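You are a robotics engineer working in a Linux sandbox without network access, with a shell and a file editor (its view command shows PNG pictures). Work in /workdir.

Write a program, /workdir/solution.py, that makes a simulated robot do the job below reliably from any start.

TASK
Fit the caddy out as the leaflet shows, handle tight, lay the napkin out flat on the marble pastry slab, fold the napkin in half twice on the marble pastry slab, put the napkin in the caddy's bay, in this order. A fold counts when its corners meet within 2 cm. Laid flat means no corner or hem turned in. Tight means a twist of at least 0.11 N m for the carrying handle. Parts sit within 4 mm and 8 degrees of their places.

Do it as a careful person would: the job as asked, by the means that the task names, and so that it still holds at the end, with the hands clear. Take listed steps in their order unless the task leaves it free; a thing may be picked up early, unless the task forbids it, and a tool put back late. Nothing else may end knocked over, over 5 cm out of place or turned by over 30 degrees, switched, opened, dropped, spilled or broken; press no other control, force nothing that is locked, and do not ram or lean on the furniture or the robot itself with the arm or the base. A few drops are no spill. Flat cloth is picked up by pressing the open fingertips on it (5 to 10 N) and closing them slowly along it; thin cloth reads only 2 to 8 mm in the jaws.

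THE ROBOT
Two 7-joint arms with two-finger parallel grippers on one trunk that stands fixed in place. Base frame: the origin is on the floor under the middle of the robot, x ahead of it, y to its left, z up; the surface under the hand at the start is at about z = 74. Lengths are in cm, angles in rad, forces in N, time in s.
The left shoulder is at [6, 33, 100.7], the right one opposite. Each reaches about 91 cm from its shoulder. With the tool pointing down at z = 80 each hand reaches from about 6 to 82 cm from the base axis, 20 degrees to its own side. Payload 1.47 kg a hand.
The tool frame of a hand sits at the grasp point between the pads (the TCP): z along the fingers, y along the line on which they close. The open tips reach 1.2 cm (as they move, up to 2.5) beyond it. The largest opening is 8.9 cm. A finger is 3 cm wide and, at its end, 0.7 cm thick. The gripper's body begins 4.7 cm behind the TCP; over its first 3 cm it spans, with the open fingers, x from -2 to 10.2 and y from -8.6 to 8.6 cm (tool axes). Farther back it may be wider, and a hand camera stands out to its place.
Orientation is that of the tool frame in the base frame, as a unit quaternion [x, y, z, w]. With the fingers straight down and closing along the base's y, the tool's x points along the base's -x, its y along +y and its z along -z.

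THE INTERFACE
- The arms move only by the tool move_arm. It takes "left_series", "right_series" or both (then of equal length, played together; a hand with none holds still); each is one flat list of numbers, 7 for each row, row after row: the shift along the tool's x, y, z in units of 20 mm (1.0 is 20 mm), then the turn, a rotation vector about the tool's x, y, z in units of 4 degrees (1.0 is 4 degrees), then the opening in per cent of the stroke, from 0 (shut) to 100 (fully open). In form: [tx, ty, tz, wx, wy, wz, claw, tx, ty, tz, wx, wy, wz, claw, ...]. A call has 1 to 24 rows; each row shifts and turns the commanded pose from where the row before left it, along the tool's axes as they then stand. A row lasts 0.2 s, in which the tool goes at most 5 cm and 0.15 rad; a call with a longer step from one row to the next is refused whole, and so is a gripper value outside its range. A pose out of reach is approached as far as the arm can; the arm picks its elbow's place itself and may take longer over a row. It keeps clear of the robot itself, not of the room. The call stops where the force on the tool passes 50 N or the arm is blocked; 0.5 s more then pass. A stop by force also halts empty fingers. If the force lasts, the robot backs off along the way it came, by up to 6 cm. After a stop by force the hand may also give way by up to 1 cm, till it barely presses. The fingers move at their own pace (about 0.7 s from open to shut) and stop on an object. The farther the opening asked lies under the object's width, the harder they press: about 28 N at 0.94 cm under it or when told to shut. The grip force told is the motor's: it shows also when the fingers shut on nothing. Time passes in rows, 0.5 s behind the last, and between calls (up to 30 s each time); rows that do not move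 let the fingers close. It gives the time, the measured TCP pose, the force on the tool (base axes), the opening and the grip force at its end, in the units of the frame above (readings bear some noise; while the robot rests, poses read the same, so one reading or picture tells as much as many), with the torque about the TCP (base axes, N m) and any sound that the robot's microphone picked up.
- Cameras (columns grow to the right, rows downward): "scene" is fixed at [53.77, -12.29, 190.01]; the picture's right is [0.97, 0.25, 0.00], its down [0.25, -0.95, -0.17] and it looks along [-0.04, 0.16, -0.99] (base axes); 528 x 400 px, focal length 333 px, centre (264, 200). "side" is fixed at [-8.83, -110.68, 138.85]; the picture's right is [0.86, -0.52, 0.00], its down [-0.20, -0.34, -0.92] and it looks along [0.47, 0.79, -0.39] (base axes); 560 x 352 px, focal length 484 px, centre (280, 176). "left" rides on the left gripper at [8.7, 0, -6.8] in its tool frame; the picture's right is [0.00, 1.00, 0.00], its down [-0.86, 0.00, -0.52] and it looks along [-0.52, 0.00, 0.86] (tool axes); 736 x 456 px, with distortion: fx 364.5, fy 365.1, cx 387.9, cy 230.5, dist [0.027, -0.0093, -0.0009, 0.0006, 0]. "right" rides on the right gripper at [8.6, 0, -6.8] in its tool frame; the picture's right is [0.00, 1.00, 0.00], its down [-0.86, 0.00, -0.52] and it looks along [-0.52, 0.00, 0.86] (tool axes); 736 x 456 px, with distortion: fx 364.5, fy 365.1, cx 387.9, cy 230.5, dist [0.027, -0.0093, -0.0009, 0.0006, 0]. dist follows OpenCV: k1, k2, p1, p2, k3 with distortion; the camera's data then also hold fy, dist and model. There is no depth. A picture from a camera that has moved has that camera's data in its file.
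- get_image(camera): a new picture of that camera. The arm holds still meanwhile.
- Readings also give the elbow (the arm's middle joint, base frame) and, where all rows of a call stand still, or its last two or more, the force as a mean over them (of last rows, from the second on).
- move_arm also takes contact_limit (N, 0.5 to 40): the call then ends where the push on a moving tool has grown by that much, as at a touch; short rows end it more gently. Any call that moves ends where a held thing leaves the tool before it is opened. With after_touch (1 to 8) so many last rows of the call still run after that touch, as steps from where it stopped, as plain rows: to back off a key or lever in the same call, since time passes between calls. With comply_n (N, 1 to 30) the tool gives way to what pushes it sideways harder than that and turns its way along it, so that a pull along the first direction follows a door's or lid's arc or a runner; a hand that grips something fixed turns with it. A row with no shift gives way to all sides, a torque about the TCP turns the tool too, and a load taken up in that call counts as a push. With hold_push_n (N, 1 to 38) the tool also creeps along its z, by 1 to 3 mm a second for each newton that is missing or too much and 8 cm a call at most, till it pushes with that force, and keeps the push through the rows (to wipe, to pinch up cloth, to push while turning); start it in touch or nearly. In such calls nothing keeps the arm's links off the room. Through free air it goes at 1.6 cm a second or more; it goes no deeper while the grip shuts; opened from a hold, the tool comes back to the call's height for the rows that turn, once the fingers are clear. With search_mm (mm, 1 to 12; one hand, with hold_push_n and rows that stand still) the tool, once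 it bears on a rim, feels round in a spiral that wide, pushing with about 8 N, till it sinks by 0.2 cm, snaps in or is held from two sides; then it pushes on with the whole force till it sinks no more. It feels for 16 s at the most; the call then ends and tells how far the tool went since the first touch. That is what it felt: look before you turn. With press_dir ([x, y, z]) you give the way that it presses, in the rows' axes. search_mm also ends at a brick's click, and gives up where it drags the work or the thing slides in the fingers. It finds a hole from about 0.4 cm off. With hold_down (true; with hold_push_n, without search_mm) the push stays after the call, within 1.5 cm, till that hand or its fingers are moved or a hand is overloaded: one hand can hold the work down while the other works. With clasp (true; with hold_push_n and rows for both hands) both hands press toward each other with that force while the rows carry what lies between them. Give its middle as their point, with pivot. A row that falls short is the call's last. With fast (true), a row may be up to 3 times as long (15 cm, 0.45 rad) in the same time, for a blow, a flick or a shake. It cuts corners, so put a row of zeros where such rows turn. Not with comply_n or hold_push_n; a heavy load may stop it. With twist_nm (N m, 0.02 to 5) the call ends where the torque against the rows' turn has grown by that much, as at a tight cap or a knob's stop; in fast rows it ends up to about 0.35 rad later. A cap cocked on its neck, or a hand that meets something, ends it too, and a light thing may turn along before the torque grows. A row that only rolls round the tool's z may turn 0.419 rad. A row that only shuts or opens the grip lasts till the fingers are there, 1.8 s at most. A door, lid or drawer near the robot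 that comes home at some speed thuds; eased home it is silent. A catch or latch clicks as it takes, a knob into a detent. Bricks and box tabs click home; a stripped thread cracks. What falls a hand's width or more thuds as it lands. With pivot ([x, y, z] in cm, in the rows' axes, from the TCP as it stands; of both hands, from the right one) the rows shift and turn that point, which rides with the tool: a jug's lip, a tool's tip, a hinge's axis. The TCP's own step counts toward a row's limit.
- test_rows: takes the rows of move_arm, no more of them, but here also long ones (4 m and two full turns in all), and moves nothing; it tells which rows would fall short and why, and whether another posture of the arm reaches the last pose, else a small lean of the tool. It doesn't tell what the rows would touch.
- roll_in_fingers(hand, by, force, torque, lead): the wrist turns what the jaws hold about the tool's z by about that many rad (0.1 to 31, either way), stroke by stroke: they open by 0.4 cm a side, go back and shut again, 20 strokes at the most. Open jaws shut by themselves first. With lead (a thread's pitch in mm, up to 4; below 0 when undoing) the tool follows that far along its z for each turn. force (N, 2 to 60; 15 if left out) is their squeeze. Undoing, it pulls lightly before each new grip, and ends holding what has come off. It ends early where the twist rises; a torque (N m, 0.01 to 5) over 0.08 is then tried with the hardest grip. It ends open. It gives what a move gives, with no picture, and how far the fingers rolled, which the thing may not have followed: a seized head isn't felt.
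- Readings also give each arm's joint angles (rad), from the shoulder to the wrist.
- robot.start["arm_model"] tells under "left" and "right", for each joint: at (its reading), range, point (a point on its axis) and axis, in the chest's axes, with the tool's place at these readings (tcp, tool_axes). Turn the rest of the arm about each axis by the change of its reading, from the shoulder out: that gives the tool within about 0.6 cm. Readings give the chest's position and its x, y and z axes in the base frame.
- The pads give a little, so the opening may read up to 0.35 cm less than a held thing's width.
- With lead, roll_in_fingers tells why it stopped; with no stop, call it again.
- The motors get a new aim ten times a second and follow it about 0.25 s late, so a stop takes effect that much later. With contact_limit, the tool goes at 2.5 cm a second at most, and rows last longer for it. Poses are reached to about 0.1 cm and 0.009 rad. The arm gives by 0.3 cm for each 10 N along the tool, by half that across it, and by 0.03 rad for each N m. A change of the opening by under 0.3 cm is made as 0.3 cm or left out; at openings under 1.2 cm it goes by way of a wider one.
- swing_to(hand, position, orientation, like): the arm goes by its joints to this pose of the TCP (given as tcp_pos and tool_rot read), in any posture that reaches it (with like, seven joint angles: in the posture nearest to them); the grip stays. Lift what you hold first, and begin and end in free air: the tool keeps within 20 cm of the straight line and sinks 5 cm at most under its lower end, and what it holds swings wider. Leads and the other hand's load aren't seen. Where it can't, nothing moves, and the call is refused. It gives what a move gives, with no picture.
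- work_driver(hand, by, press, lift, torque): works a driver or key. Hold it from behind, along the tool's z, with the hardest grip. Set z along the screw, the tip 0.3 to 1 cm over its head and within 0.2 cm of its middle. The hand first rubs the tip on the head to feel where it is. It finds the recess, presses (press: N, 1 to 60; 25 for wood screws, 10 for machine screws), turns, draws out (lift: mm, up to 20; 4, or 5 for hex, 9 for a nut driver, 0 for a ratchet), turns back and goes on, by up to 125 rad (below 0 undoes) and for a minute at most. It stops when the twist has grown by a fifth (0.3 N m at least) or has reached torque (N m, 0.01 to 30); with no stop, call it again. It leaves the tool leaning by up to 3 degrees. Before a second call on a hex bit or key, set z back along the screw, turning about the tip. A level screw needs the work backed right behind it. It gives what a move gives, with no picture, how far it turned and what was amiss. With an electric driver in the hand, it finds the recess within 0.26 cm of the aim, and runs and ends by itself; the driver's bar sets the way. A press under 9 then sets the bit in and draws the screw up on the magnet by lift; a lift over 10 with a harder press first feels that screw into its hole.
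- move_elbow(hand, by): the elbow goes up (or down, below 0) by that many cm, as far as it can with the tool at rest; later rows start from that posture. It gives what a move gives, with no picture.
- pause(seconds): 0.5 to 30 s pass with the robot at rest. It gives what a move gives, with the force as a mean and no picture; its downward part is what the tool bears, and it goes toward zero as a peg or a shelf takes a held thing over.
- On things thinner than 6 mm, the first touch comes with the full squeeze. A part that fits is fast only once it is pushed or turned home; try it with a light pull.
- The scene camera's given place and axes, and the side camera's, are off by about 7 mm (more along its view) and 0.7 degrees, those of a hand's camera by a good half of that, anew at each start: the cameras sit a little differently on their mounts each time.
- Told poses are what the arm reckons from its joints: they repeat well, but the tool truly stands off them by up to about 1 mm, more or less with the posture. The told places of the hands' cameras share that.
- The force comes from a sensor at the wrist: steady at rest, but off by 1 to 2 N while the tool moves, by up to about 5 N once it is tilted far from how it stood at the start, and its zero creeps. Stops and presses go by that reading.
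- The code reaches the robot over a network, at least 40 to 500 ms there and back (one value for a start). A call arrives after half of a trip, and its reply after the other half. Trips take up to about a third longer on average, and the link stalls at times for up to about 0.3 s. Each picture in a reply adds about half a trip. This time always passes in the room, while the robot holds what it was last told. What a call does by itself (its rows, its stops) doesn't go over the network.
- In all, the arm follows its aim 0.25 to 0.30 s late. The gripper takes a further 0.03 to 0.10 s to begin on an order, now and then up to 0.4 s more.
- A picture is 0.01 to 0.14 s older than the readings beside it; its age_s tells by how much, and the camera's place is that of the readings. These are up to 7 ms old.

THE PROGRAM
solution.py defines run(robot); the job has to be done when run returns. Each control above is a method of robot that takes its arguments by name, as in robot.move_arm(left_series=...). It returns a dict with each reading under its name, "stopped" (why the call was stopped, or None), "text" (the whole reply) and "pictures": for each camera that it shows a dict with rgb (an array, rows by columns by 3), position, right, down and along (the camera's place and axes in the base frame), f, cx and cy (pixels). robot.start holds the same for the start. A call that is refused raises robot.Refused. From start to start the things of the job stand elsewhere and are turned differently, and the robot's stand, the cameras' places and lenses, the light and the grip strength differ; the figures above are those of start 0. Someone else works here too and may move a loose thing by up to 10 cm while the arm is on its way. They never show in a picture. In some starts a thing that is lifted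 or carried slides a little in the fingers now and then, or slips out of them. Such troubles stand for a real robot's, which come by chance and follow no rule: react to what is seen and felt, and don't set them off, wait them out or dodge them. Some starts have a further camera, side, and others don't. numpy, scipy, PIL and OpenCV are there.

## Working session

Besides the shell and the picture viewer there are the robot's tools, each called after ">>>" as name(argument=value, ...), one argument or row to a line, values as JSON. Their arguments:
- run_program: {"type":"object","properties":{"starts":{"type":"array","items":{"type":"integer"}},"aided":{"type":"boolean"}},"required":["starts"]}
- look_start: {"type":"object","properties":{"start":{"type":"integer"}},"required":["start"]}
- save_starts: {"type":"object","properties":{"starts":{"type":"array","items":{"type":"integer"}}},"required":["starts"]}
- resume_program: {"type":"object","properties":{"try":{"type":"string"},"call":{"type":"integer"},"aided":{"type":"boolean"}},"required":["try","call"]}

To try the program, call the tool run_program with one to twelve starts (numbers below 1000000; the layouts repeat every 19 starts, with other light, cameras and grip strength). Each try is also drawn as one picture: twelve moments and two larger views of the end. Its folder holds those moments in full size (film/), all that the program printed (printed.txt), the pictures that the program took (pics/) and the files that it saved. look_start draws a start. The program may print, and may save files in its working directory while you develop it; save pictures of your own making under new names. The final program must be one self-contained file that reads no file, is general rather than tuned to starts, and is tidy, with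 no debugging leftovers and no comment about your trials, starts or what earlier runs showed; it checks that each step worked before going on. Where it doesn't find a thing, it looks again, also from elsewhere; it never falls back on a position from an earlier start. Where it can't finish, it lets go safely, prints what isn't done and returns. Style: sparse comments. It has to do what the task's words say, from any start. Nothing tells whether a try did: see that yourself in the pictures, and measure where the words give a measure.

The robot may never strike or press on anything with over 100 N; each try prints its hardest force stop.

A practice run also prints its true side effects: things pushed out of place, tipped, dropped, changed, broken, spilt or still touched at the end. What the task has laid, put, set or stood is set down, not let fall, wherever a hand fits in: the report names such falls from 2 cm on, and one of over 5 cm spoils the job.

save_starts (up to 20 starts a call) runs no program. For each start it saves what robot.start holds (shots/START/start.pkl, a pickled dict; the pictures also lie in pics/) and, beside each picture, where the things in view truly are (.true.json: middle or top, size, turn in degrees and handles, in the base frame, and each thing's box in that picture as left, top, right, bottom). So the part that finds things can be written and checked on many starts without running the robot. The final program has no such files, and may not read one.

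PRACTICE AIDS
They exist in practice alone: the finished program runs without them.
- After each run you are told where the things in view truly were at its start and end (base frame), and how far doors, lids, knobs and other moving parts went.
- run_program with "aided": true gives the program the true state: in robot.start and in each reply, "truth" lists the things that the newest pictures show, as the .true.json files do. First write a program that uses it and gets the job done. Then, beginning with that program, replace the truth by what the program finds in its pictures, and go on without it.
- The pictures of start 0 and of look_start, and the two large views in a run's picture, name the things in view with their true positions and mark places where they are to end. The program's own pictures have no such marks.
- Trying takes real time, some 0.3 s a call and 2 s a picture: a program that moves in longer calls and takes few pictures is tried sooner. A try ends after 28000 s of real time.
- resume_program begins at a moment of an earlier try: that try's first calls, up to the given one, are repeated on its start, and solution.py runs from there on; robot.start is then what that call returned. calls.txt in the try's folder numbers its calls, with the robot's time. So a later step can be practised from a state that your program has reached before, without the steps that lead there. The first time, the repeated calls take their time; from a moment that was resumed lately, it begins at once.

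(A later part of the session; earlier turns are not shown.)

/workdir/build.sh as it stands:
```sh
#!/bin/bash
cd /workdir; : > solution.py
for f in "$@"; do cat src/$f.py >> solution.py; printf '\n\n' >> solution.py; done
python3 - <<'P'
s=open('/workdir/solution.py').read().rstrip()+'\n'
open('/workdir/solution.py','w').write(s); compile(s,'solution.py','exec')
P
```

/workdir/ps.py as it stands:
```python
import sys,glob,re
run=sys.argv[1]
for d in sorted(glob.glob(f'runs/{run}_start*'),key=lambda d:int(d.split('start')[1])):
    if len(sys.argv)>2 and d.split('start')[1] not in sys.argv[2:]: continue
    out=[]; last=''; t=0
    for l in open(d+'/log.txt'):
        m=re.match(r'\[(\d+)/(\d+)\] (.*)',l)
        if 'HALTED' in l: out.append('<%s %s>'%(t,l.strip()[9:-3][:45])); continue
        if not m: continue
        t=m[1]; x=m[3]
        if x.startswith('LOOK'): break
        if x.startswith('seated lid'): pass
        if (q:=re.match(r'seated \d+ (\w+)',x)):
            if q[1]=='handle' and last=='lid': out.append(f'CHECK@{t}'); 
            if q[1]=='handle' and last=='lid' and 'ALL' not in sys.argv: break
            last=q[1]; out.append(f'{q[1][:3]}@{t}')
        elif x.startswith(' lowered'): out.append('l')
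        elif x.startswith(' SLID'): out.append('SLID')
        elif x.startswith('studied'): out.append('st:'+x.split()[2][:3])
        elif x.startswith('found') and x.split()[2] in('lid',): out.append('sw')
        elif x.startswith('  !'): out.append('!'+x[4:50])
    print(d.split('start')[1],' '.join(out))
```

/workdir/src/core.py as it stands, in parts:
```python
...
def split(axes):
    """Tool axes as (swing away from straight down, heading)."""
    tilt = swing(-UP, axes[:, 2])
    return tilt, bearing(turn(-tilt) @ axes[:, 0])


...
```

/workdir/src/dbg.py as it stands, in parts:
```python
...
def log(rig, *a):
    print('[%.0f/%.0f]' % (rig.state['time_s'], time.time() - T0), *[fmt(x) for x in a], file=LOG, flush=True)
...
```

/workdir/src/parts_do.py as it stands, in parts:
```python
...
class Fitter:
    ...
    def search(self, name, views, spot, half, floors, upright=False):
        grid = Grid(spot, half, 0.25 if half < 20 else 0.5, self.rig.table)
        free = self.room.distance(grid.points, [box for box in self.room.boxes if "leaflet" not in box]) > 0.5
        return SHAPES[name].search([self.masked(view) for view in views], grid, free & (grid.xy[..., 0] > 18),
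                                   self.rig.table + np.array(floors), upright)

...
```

```bash
cd /workdir; python3 ps.py 060 | cut -c1-420 | sed 's/!stopped: the twist at the wrist rose to the to //'
cat > sm.py <<'E'
import sys,glob,re,ast
run=sys.argv[1]
V={(2.4,4.0):'A',(3.7,3.4):'B',(3.4,4.0):'C',(4.3,4.0):'D',(2.6,3.4):'E',(5.6,4.0):'U'}
for d in sorted(glob.glob(f'runs/{run}_start*'),key=lambda d:int(d.split('start')[1])):
    if len(sys.argv)>2 and d.split('start')[1] not in sys.argv[2:]: continue
    cur=''; on=False
    for l in open(d+'/log.txt'):
        m=re.match(r'\[(\d+)/(\d+)\] (.*)',l)
        if not m: continue
        t=m.group(3)
        if t.startswith('LOOK'):
            on=True; op=re.search(r'open (\S+)',t); ar=re.search(r'area (\S+)',t)[1]; op=op[1] if op else ar
            dn=ast.literal_eval(re.search(r'dents (\[.*?\])',t)[1])
            cur+=f' #{t.split()[1]}={round(100*float(op))}'+(f'd{max(dn):.1f}' if float(ar)>0.83 else '')
        elif not on: continue
        elif t.startswith('STAGE'):
            if t.split()[1]!='0': cur+=' S'+t.split()[1]
        elif t.startswith('LAY'):
            k=t.split()[1]; tag=ast.literal_eval(re.search(r'tag (\[.*?\])',t)[1]); W=[]
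            cur+=' '+('s'+str(t.count("'left'")+t.count("'right'")) if k=='stroke' else k+('+' if 'sense 1' in t else '-')+(V.get(tuple(tag[:2]),'') if k in('hem','part','fold') else ''))
        elif t.startswith('widths'):
            w=[float(x) for x in t[8:-1].split(',')]
            if min(w)<=0.06: cur+='x%d'%len(W)
            W.append(w)
        elif t.startswith('GAP'): cur+=' G'+t.split()[3][:3]
        elif t.startswith('HALT'): cur+=' HALT'
        elif t.startswith('NO'): cur+=' NOPLAN'
    if cur: print(d.split('start')[1]+':',cur)
E
python3 sm.py 060
```

```text
22 sw l l l l l l l l l l l l l l l l l l l l l l l l l <328 the handle does not go in> st:han
26 sw st:mus l han@188 l sal@212 SLID l pep@236 SLID l too@259 l mus@293 SLID l lid@315 CHECK@320
37 sw l han@166 l sal@188 l pep@219 l too@243 l mus@268 l l lid@295 CHECK@300
44 sw st:pep st:too l l l han@223 <228 the salt shaker is not where it was> st:sal l sal@283 l pep@314 l too@342 l mus@368 l lid@398 CHECK@404
57 sw l han@182 l sal@208 SLID l pep@242 <242 the pepper shaker does not sit in its place> st:pep
58 sw l han@189 l sal@216 l pep@248 l too@278 l mus@304 l lid@328 CHECK@333
62 sw l han@183 l sal@208 l pep@237 l too@268 l mus@294 l lid@319 CHECK@325
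66 sw l han@184 l sal@210 l pep@237 l too@265 l mus@290 l lid@314 CHECK@319
67 sw l han@168 l sal@188 l pep@215 l too@238 l mus@259 l lid@278 CHECK@281
69 sw l han@168 l sal@188 l pep@210 l too@233 l mus@255 l lid@277 CHECK@281
72 sw l l l l l l l l l l l l l l l l l l l l l l l l l !stopped in row 1 (left hand): the held thing l <299 stopped in row 1 (left hand): the held thing > st:han
73 sw l han@177 l sal@199 l l l l l l l l l l l l l l l l l l l l l l pep@328 l too@352 l mus@375 l lid@396 CHECK@400
26:  #35=28 tip- #36=35 tip-x0 #37=35 tip+x0 #38=36 tip- #39=31 tip- #40=33 tip+ #41=40 tip+ #42=31 tip- #43=33 tip+ #44=33 tip+ #46=34 tip+ #48=31 tip+ #49=32 tip- #50=34 tip+ #51=51 tip+ #52=59 part-D #53=71 part-B #54=86d3.5 s1 s1 s1 s1 s1 s1 s1 #55=85d3.9 s1 s1 s1 s1 s1 #56=84d3.9 hem-C s2 #58=88d3.5 s1 s1 s1 s1 s1 s1 #59=89d3.4 s1 s1 s1 s1 #60=88d3.9 slide+ #61=85d4.2 part-Bx0 #62=84d3.7 s1 s1 s1 s1 s1 s1 s1 s1 s1 #63=89d3.3
37:  #32=29 tip- #33=44 tip+ #34=48 tip- #35=42 tip+x0 #36=42 tip+ #37=39 tip+ #38=35 tip+ #39=35 tip+ #40=29 tip- #41=33 tip+ #42=29 tip+ #43=35 tip+ #44=33 tip- #45=36 tip- #46=43 tip- #47=36 tip+ #48=35 tip- #49=31 tip+ #50=33 tip+ #51=37 tip+ #52=30 part+D #53=48 tip- #54=37 tip+ #55=37 tip+ #56=33 tip- #57=28 tip+ #58=44 tip-x1 #59=45 tip- #60=35 tip- #61=37 tip+ #62=57 tip- #63=40 tip+ #64=33 tip- #65=45 tip- #66=39
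44:  #44=26 tip+ #45=46 tip- #46=31 tip+ #47=39 tip+ #48=39 tip+ #49=41 part-C #50=79 hem+E #52=95d1.4 s1 s1 #53=99d0.7 slide+ #54=93d0.9 fold-C s2 #57=51 S1 G1.5 G2.1 s1 s1 #61=52 S1 G1.7 G3.4 hem-Ux1 #64=45 tip- #65=35 tip+ #66=65 part-B #67=60 hem-C s2 #69=97d1.2 s1 #70=98d0.8 fold-Bx0 s2 #71=97d0.7 fold-Bx0 s2 #72=93d2.1 s1 s1 s1 s1 #73=96d0.8 fold-Bx0 s2 #74=94d1.8 s1 s1 s1 s1 #75=95d1.4 s1 s1 #76=96d0.8 fold-C s2 #78=50 S1 G2.0 G1.9 s1 s1 #81=50 S1 G2.2 G1.7 hem-U s2 #85=89d3.5
58:  #32=26 tip+ #33=50 tip- #34=42 tip- #35=35 tip+ #37=34 tip+ #38=39 tip+ #39=46 tip+x2 #40=24 tip- #41=26 tip+ #42=28 tip+ #43=39 tip+ #44=29 tip- #45=33 tip-x0 #46=32 tip+ #47=41 tip+x2 #49=27 tip- #52=12 NOPLAN NOPLAN #58=8 NOPLAN NOPLAN
62:  #32=30 tip+ #33=32 tip- #34=25 tip+ #35=31 tip- #36=44 tip- #37=38 tip+ #38=35 tip+x0 #39=35 tip+ #40=36 tip+ #41=38 tip+ #42=39 tip- #43=33 tip- #44=33 tip+ #45=43 tip+ #46=33 tip- #47=55 tip- #48=61 part-D #49=51 tip- #50=49 tip+ #51=44 tip+ #53=38 tip+ #55=36 tip- #56=32 tip+ #57=30 tip- #58=28 tip- #59=38 tip- #60=30 tip- #61=34 tip+ #62=28 tip+ #63=35 tip+x2 #64=22
66:  #32=27 tip+ #33=60 part+C #34=68 hem+D #36=89d3.4 s1 s1 s1 s1 #37=91d2.5 slide+ #38=93d1.9 s1 s1 s1 s1 HALT #39=93d1.9 hem-C s2 #42=96d0.8 fold-Bx0 s2 #43=96d0.8 fold-B s2 #47=53 S1 G3.5 G2.6 s1 s1 #52=55 S1 G3.4 G2.6 hem-U s2 #56=58 tip- #57=39 tip-x0 #58=39 tip-x0 #59=40 tip- #60=37 tip-x0 #61=37 tip- #62=32 tip-x0 #63=33 tip- #64=35 tip-x0 #65=34 tip- #66=32 tip- #67=26 tip+ #68=33 tip+ #69=34 tip- #70=42 tip- #71=32 tip- #72=30 tip- #73=32
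67:  #32=27 tip+ #33=47 tip+ #34=56 tip- #35=54 tip+ #36=39 tip- #37=32 tip+ #38=47 tip- #39=44 tip+x0 #40=44 tip- #41=33 tip+ #42=35 tip- #43=47 tip+ #44=55 tip- #45=28 tip-x1 #46=31 tip- #47=34 tip+x1 #48=33 tip- #49=30 tip- #50=39 tip+ #51=44 tip- #52=31 tip-x0 #53=33 tip-x0 #54=32 tip- #55=31 tip- #56=30 tip+ #57=33 tip- #58=46 tip- #59=39 tip+ #60=43 tip+ #61=26 tip+ #62=44 tip+ #63=32 tip+ #64=31 tip- #65=35 tip+ #66=37 tip- #67=43 tip- #69=43
69:  #32=26 tip+ #33=54 tip- #34=55 tip- #35=34 tip+ #36=46 tip+ #37=38 tip- #38=41 tip+ #39=43 tip- #40=51 tip+ #41=38 tip-x0 #42=37 tip+ #43=49 tip+ #44=32 tip+ #45=45 tip+ #46=43 tip+ #47=52 tip+ #48=33 tip+ #49=36 tip+ #50=29 tip+ #51=25 tip- #52=29 tip-x0 #53=29 tip+ #54=34 tip+ #55=46 tip+ #56=23 tip+ #57=27 tip- #58=28 tip+ #59=26 tip- #60=31 tip+ #61=28 tip- #62=31 tip+ #63=24 tip+ #64=40 tip+ #65=36 tip+ #66=27 tip- #67=27
73:  #35=29 tip- #37=34 tip+ #38=43 tip- #39=37 tip+ #40=38 tip- #41=45 tip+ #42=46 tip+ #43=67 tip- #44=39 tip+ #45=52 tip- #46=29 tip- #47=41 tip- #48=34 tip- #49=36 tip+ #51=37 tip- #52=37 tip- #54=48 tip+ #55=44 tip+ #56=53 tip- #57=36 tip+ #58=34 tip- #59=38 tip+ #60=44 tip+ #61=35 tip+ #62=38 tip- #63=37 tip+ #64=35 tip-x0 #65=35 tip- #66=39 tip- #67=39 tip- #68=30 tip+ #69=35
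```

```bash
cd /workdir; wc -l src/*.py | tail -50; cat f.sh
```

```text
   634 src/cloth_do.py
   439 src/cloth_do_044.py
   531 src/cloth_do_056.py
   578 src/cloth_do_058.py
   209 src/cloth_see.py
   433 src/core.py
    34 src/dbg.py
    31 src/dbgc.py
    17 src/e1.py
    32 src/exp1.py
    28 src/exp10.py
    38 src/exp11.py
    16 src/exp2.py
    13 src/exp3.py
    47 src/exp4.py
     9 src/exp5.py
    21 src/exp6.py
    19 src/exp7.py
    34 src/exp8.py
    18 src/exp9.py
    17 src/main.py
   354 src/old_cloth_do.py
   434 src/parts_do.py
   236 src/parts_see.py
    14 src/res.py
   187 src/room.py
   165 src/survey.py
    83 src/xl.py
   162 src/xlib.py
  4833 total
./build.sh core survey room parts_see parts_do cloth_see cloth_do main dbg dbgc exp11
```

```bash
cd /workdir; cat src/core.py
```

```text
"""Fits out the table caddy, then lays out, folds and stows the napkin."""
import copy
import itertools
import math
from contextlib import suppress
from functools import cached_property

import cv2
import numpy as np
from scipy import ndimage
from scipy.optimize import least_squares
from scipy.spatial.transform import Rotation

HANDS = ("left", "right")
OTHER = {"left": "right", "right": "left"}
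UP = np.array([0.0, 0.0, 1.0])
STROKE = 8.9
TIP, FINGER = 2.45, 1.5
CAMERA = np.array([8.7, 0, -6.8])


class Failed(Exception):
    """A step that cannot be done."""


class Halted(Exception):
    """A move that ended before its goal."""


class Slipped(Halted):
    """A move that ended because a held thing left the fingers."""


# ---------------------------------------------------------------- geometry

def unit(v):
    v = np.asarray(v, float)
    return v / (np.linalg.norm(v, axis=-1, keepdims=True) + 1e-12)


def norm(v):
    return float(np.linalg.norm(v))


def wrap(angle):
    return (angle + np.pi) % (2 * np.pi) - np.pi


def ray(angle):
    return np.array([math.cos(angle), math.sin(angle)])


def bearing(v):
    return math.atan2(v[1], v[0])


def across(v):
    return np.array([-v[1], v[0]])


def at(xy, z):
    xy = np.asarray(xy, float)[..., :2]
    return np.concatenate([xy, np.broadcast_to(z, xy.shape[:-1])[..., None]], -1)


def ramp(value, zero, one):
    return np.clip((value - zero) / (one - zero), 0, 1)


def turn(rotvec):
    return Rotation.from_rotvec(rotvec).as_matrix()


def rotvec(matrix):
    return Rotation.from_matrix(matrix).as_rotvec()


def swing(start, end):
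    """The rotation vector of the shortest turn from one direction to another."""
    normal = np.cross(start, end)
    return unit(normal) * math.atan2(norm(normal), np.dot(start, end))


def tool(heading, lean=0.0, toward=None):
    """Tool axes with the camera's side at `heading` and the fingers leaning toward `toward`."""
    c, s = ray(heading)
    toward = heading if toward is None else toward
    tilt = np.stack([lean * np.sin(toward), -lean * np.cos(toward), 0 * lean], -1)
    return turn(tilt) @ np.array([[c, s, 0], [s, -c, 0], [0, 0, -1.0]])


def split(axes):
    """Tool axes as (swing away from straight down, heading)."""
    tilt = swing(-UP, axes[:, 2])
    return tilt, bearing(turn(-tilt) @ axes[:, 0])


def aimed(eye, target, heading):
    """The pose at which the hand's camera stands at `eye` and has `target` in the clear part of its picture."""
    axes = tool(heading)
    axes = turn(swing(axes @ (-0.36, 0, 0.93), target - eye)) @ axes
    return eye - axes @ CAMERA, axes


def tip_length(width):
    return float(np.interp(width, [0, 1.7, 3.5, 5.3, 7.1, 8.9], [2.45, 2.52, 2.44, 2.25, 1.83, 1.22]))


def lattice(*axes):
    return np.stack(np.meshgrid(*axes, indexing="ij"), -1).reshape(-1, len(axes)).astype(float)


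class Rect:
    def __init__(self, centre, angle, size=(0, 0)):
        self.centre, self.angle, self.size = np.asarray(centre, float)[:2], angle, np.asarray(size, float)
        self.axes = np.array([ray(angle), across(ray(angle))])

    def local(self, xy):
        return (np.asarray(xy, float)[..., :2] - self.centre) @ self.axes.T

    def world(self, local):
        return self.centre + np.asarray(local, float)[..., :2] @ self.axes

    def margin(self, xy):
        """How far inside the rectangle; below zero outside."""
        return (self.size / 2 - abs(self.local(xy))).min(-1)

    def corners(self):
        return self.world(np.array([(-1, -1), (1, -1), (1, 1), (-1, 1)]) * self.size / 2)


# ---------------------------------------------------------------- pictures

def pixel_values(image, pixels):
    flat = pixels.astype(np.float32).reshape(-1, 2)
    values = cv2.remap(image, np.resize(flat, (len(flat) // 512 + 1, 512, 2)), None, cv2.INTER_LINEAR)
    return values.reshape((-1,) + image.shape[2:])[:len(flat)].reshape(pixels.shape[:-1] + image.shape[2:])


class View:
    """A picture with the place of its camera."""

    def __init__(self, picture, hand=None, pose=None, width=None, mount=None, white=None):
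        self.rgb = np.asarray(picture["rgb"])
        self.hand, self.pose, self.width, self.white = hand, pose, width, white
        axes = np.array([picture["right"], picture["down"], picture["along"]], float).T
        self.told = (np.array(picture["position"], float), Rotation.from_matrix(axes).as_matrix())
        self.focal = np.array([picture["f"], picture.get("fy", picture["f"])], float)
        self.centre = np.array([picture["cx"], picture["cy"]], float) - 0.5
        self.dist = np.array(picture.get("dist", np.zeros(5)), float)
        self.correct(np.zeros(6) if mount is None else mount)
        self.clear = np.ones(self.rgb.shape[:2], np.float32)
        if pose is not None:
            half, tip = width / 2, tip_length(width) + 0.3
            for side in (-1, 1):
                corners = [(x, side * y, z) for x in (-1.8, 1.8)
                           for y, z in ((half - 0.2, tip), (half + 1.2, tip), (half - 0.2, -4.7),
                                        (half + 2.4, tip - 4.2), (half + 4.4, -4.7))]
                self.hide(pose[0] + np.array(corners) @ pose[1].T)

    def correct(self, mount):
        origin, axes = self.told
        self.origin, self.axes = origin + axes @ mount[:3], axes @ turn(mount[3:])
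        return self

    def hide(self, points):
        cv2.fillConvexPoly(self.clear, cv2.convexHull(self.project(points).round().astype(np.int32)), 0)

    def without(self, hulls):
        """The same picture with these bodies masked."""
        view = copy.copy(self)
        view.clear = self.clear.copy()
        for points in hulls:
            if ((points - self.origin) @ self.axes[:, 2]).min() > 1:
                view.hide(points)
        return view

    def _distort(self, x, y):
        k1, k2, p1, p2, k3 = self.dist
        x, y = np.clip(x, -9, 9), np.clip(y, -9, 9)
        r2 = np.minimum(x * x + y * y, 2.5)
        gain = 1 + r2 * (k1 + r2 * (k2 + r2 * k3))
        return (x * gain + 2 * p1 * x * y + p2 * (r2 + 2 * x * x),
                y * gain + p1 * (r2 + 2 * y * y) + 2 * p2 * x * y)

    def project(self, points):
        local = (np.asarray(points, float) - self.origin) @ self.axes
        depth = np.maximum(local[..., 2], 1e-3)
        x, y = self._distort(local[..., 0] / depth, local[..., 1] / depth)
        return np.stack([x, y], -1) * self.focal + self.centre

    def sample(self, image, points):
        return pixel_values(image, self.project(points))

    def sees(self, points):
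        return self.sample(self.clear, points) > 0.99

    @cached_property
    def soft(self):
        return cv2.GaussianBlur(self.rgb.astype(np.float32), (0, 0), 0.8) + 4

    @cached_property
    def paints(self):
        """How much each pixel looks like each of the things' surfaces, from 0 to 1."""
        red, light, blue = np.moveaxis(np.log(self.soft / np.float32(self.white)), -1, 0)
        red, blue = red - light, blue - light
        walnut = ramp(red + 0.6 * blue, 0.09, 0.16) * ramp(light, -0.45, -0.7)
        return {"silver": ramp(blue, -0.2, -0.08) * ramp(red, 0.14, 0.07) * ramp(light, -1.3, -0.9),
                "cream": ramp(light, -0.95, -0.65) * ramp(blue, -0.48, -0.33),
                "black": ramp(light, -0.85, -1.25) * (1 - walnut * ramp(blue, -0.35, -0.25)),
                "green": ramp(red + 0.38 * blue, -0.04, -0.12) * ramp(red, 0.17, 0.1),
                "yellow": ramp(blue, -0.42, -0.62) * ramp(red, 0.07, 0.13) * ramp(red + 0.4 * blue, 0.05, 0.0),
                "walnut": walnut, "dark": ramp(light, -0.6, -1.0)}


class Grid:
    """A level map: rows run along x, columns along y."""

    def __init__(self, centre, half, step, z):
        self.step, self.z = step, z
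        self.corner = np.asarray(centre[:2], float) - half
        self.shape = tuple(int(round(n)) + 1 for n in 2 * np.broadcast_to(half, 2) / step)
        self.xy = self.place(np.moveaxis(np.indices(self.shape), 0, -1))
        self.points = at(self.xy, z)

    def place(self, cells):
        return self.corner + np.asarray(cells, float) * self.step

    def cell(self, xy):
        return (np.asarray(xy, float)[..., :2] - self.corner) / self.step

    def read(self, image, xy):
        return pixel_values(image.astype(np.float32), self.cell(xy)[..., ::-1])


def fit_edges(views, curves, spread, reaches=(6, 3.5, 2.5)):
    """Shifts a model onto the edges in the pictures; gives the shift and the share of edges found in place.

    curves(view, shift) gives the edge points in sight as a function of the shift, and their directions.
    Each picture may also be off by about a pixel as a whole.
    """
    count, spread = len(spread), np.array(spread, float)
    x = np.zeros(count + 2 * len(views))
    for reach in reaches:
        steps, slopes, gaps, weights, total = np.arange(-reach, reach + 0.1, 0.5), [], [], [], 0
        for index, view in enumerate(views):
            points, ways = curves(view, x[:count] * spread)
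            pixels = view.project(points(x[:count] * spread))
            normals = unit(view.project(points(x[:count] * spread) + 0.01 * ways) - pixels)[:, ::-1] * (-1, 1)
            slope, own = np.zeros((len(pixels), len(x))), slice(count + 2 * index, count + 2 * index + 2)
            for i, nudge in enumerate(0.01 * np.eye(count)):
                slope[:, i] = 100 * ((view.project(points((x[:count] + nudge) * spread)) - pixels) * normals).sum(1)
            slope[:, own] = 0.6 * normals
            probes = (pixels + 0.6 * x[own])[:, None] + steps[:, None] * normals[:, None]
            ahead, behind = (pixel_values(view.soft, probes + side * normals[:, None]) for side in (1, -1))
            change = (ahead - behind) / (ahead + behind + 1).mean(1, keepdims=True)
            change = 2 * np.linalg.norm(2 * change - change[..., 1:2] * (1.6, 1.3, 1.6), axis=-1)
            peak = np.argmax(change * np.exp(-0.7 * (steps / reach) ** 2), 1)
            strength = change[np.arange(len(peak)), peak]
            near = np.maximum(change - 0.7 * strength[:, None], 0) * (abs(steps - steps[peak, None]) < 2.1) + 1e-9
            seen = pixel_values(view.clear, probes).min(1) > 0.99
            slopes.append(slope)
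            gaps.append(near @ steps / near.sum(1) + slope @ x)
            weights.append(seen * ramp(strength, 0.05, 0.14))
            total += seen.sum()
        slopes, gaps, weights = map(np.concatenate, (slopes, gaps, weights))
        for _ in range(8):
            misfit = slopes @ x - gaps
            trust = 0.5 * weights / (1 + (misfit / (0.25 * reach)) ** 2)
            x = np.linalg.solve(slopes.T * trust @ slopes + np.eye(len(x)), slopes.T * trust @ gaps)
    return x[:count] * spread, float(weights @ ramp(abs(misfit), 1.6, 0.8) / max(total, 20))


# ---------------------------------------------------------------- robot

class Rig:
    """The two arms and their cameras, addressed by poses in the base frame."""

    def __init__(self, robot):
        self.robot, self.state = robot, robot.start
        self.grip = dict.fromkeys(HANDS, 100.0)
        self.mount, self.white = {}, {}
        chest = np.array(robot.start["chest position"], float)
        model = robot.start["arm_model"]
        self.shoulder = {hand: chest + model[hand]["point"][0] for hand in HANDS}
        self.sense = {hand: -np.sign(np.dot(model[hand]["axis"][6], model[hand]["tool_axes"][2]))
                      for hand in HANDS}
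        self.home = {hand: [*model[hand]["at"][:6], 0.0] for hand in HANDS}
        self.table = 74.0

    def pose(self, hand):
        return (np.array(self.state[hand + "_tcp_pos"], float),
                Rotation.from_quat(self.state[hand + "_tool_rot"]).as_matrix())

    def width(self, hand):
        return float(self.state[hand + "_gripper_width"])

    def force(self, hand):
        return np.array(self.state.get(hand + "_mean force", self.state[hand + "_ft_force"]), float)

    def outward(self, hand, point):
        return bearing(np.asarray(point)[:2] - self.shoulder[hand][:2])

    def wrist(self, hand):
        """How far the camera's side is turned from pointing away from the shoulder."""
        position, axes = self.pose(hand)
        joint = self.sense[hand] * self.state[hand + "_joint angles"][6]
        return joint + wrap(split(axes)[1] - self.outward(hand, position) - joint)

    def slack(self, hand, position, axes):
        """How much farther the arm could stretch, or fold, at this pose."""
        arm = position - 24.7 * axes[..., 2] - self.shoulder[hand]
        along = (arm * axes[..., 2]).sum(-1)
        stretch = np.hypot(along, np.sqrt((arm * arm).sum(-1) - along ** 2) - 7.6)
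        return np.min([64.4 - stretch, np.linalg.norm(arm[..., :2], axis=-1) - 20.0, position[..., 0] - 21.0], axis=0)

    def in_reach(self, hand, position, axes):
        """The nearest pose toward or away from the shoulder that the arm reaches."""
        shifts = np.arange(-40, 40, 0.5)
        positions = position + np.outer(shifts, at(ray(self.outward(hand, position)), 0))
        return positions[np.argmax(np.minimum(self.slack(hand, positions, axes), 0.6) - 0.01 * abs(shifts))], axes

    def call(self, name, **arguments):
        try:
            self.state = getattr(self.robot, name)(**arguments)
        except self.robot.Refused as refusal:
            raise Halted(str(refusal)) from refusal
        return self.state["stopped"]

    def look(self, camera):
        hand = ()
        if camera in HANDS:
            self.call("pause", seconds=0.5)
            hand = camera, self.pose(camera), self.width(camera), self.mount.get(camera)
        return View(self.picture(camera), *hand, white=self.white.get(camera))

    def picture(self, camera):
        return self.robot.get_image(camera=camera)["pictures"][camera]

    def leg(self, hand, start, end, wrist, step):
        """The poses between two poses, turning the way that the wrist can."""
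        (p0, r0), (p1, r1) = start, end
        (swing0, heading0), (swing1, heading1) = split(r0), split(r1)
        spin = wrap(heading1 - heading0)
        after = wrist + spin - wrap(self.outward(hand, p1) - self.outward(hand, p0))
        if abs(after) > max(np.pi, abs(wrist)) and abs(spin) > 0.15:
            spin, after = spin - math.copysign(2 * np.pi, after), after - math.copysign(2 * np.pi, after)
        tilt = norm(swing1 - swing0)
        turning = math.hypot(spin, tilt) + 0.3 * min(abs(spin), tilt)
        count = max(norm(p1 - p0) / step, turning / 0.145, 1)

        def pose_at(t):
            return p0 + t * (p1 - p0), turn(swing0 + t * (swing1 - swing0)) @ tool(heading0 + t * spin)

        return math.ceil(count - 1e-6), pose_at, after

    def trace(self, stations, step=4.5):
        """Each hand's (position, axes, grip) row by row, through stations that give hands such a triple.

        None keeps a value; a station may also give its own "step" and a least number of "rows".
        """
        hands = [hand for hand in HANDS if any(hand in station for station in stations)]
        trace = {hand: [(*self.pose(hand), self.grip[hand])] for hand in hands}
        wrist = {hand: self.wrist(hand) for hand in hands}
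        for station in stations:
            legs = {}
            for hand in hands:
                given = tuple(station.get(hand, ())) + (None,) * 3
                position, axes, grip = (old if new is None else new for old, new in zip(trace[hand][-1], given))
                rows, pose_at, wrist[hand] = self.leg(hand, trace[hand][-1][:2], (position, axes), wrist[hand],
                                                      station.get("step", step))
                legs[hand] = rows, pose_at, float(np.clip(grip, 0, 100))
            count = max(max(rows for rows, _, _ in legs.values()), station.get("rows", 1))
            for hand, (_, pose_at, grip) in legs.items():
                trace[hand] += [(*pose_at((i + 1) / count), grip) for i in range(count)]
        return trace

    def play(self, rows, **options):
        """Runs rows for one hand or both; tells whether they ended at a touch that was asked for."""
        total = len(next(iter(rows.values())))
        size = math.ceil(total / math.ceil(total / 24))
        for first in range(0, total, size):
            parts = {hand: part[first:first + size] for hand, part in rows.items()}
            self.grip.update({hand: part[-1][6] for hand, part in parts.items()})
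            stopped = self.call("move_arm", **options, **{hand + "_series": [float(v) for row in part for v in row]
                                                          for hand, part in parts.items()})
            if stopped and "left the tool" in stopped:
                raise Slipped(stopped)
            if stopped and ("passed its limit" in stopped or "blocked" in stopped):
                raise Halted(stopped)
            if stopped:
                return True
        return False

    @staticmethod
    def rows(trace):
        return [[*(r0.T @ (p1 - p0) / 2), *(np.degrees(rotvec(r0.T @ r1)) / 4), grip]
                for (p0, r0, _), (p1, r1, grip) in zip(trace, trace[1:])]

    def possible(self, stations):
        """Asks the robot whether its arms could follow the stations."""
        series = {}
        for hand, trace in self.trace(stations).items():
            picks = np.unique(np.linspace(0, len(trace) - 1, 25).round().astype(int))
            series[hand + "_series"] = np.ravel(self.rows([trace[i] for i in picks])).tolist()
        try:
            return "fall short" not in self.robot.test_rows(**series)["text"]
        except self.robot.Refused:
            return True

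    def move(self, stations, step=4.5, **options):
        traces = self.trace(stations, step)
        touched = self.play({hand: self.rows(trace) for hand, trace in traces.items()}, **options)
        if not options and any(norm(self.pose(hand)[0] - trace[-1][0]) > 1.5 for hand, trace in traces.items()):
            raise Halted("a pose is out of reach")
        return touched

    def go(self, hand, *stops, step=4.5, **options):
        return self.move([{hand: stop} for stop in stops], step, **options)

    def above(self, hand, height, grip=None):
        """The hand's pose, raised if it is lower than this over the table."""
        position, axes = self.pose(hand)
        return *self.in_reach(hand, at(position, max(position[2], self.table + height)), axes), grip

    def over(self, hand, spot, height, offset=(0, 0)):
        """The pose for a picture of a spot on the table."""
        eye = at(np.add(spot[:2], offset), self.table + height)
        return self.in_reach(hand, *aimed(eye, at(spot, self.table), self.outward(hand, spot)))

    def parked(self, hand):
        side = np.sign(self.shoulder[hand][1])
        return at(self.shoulder[hand][:2] + [34, 10 * side], self.table + 34), tool(0.3 * side, 0.25)
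```

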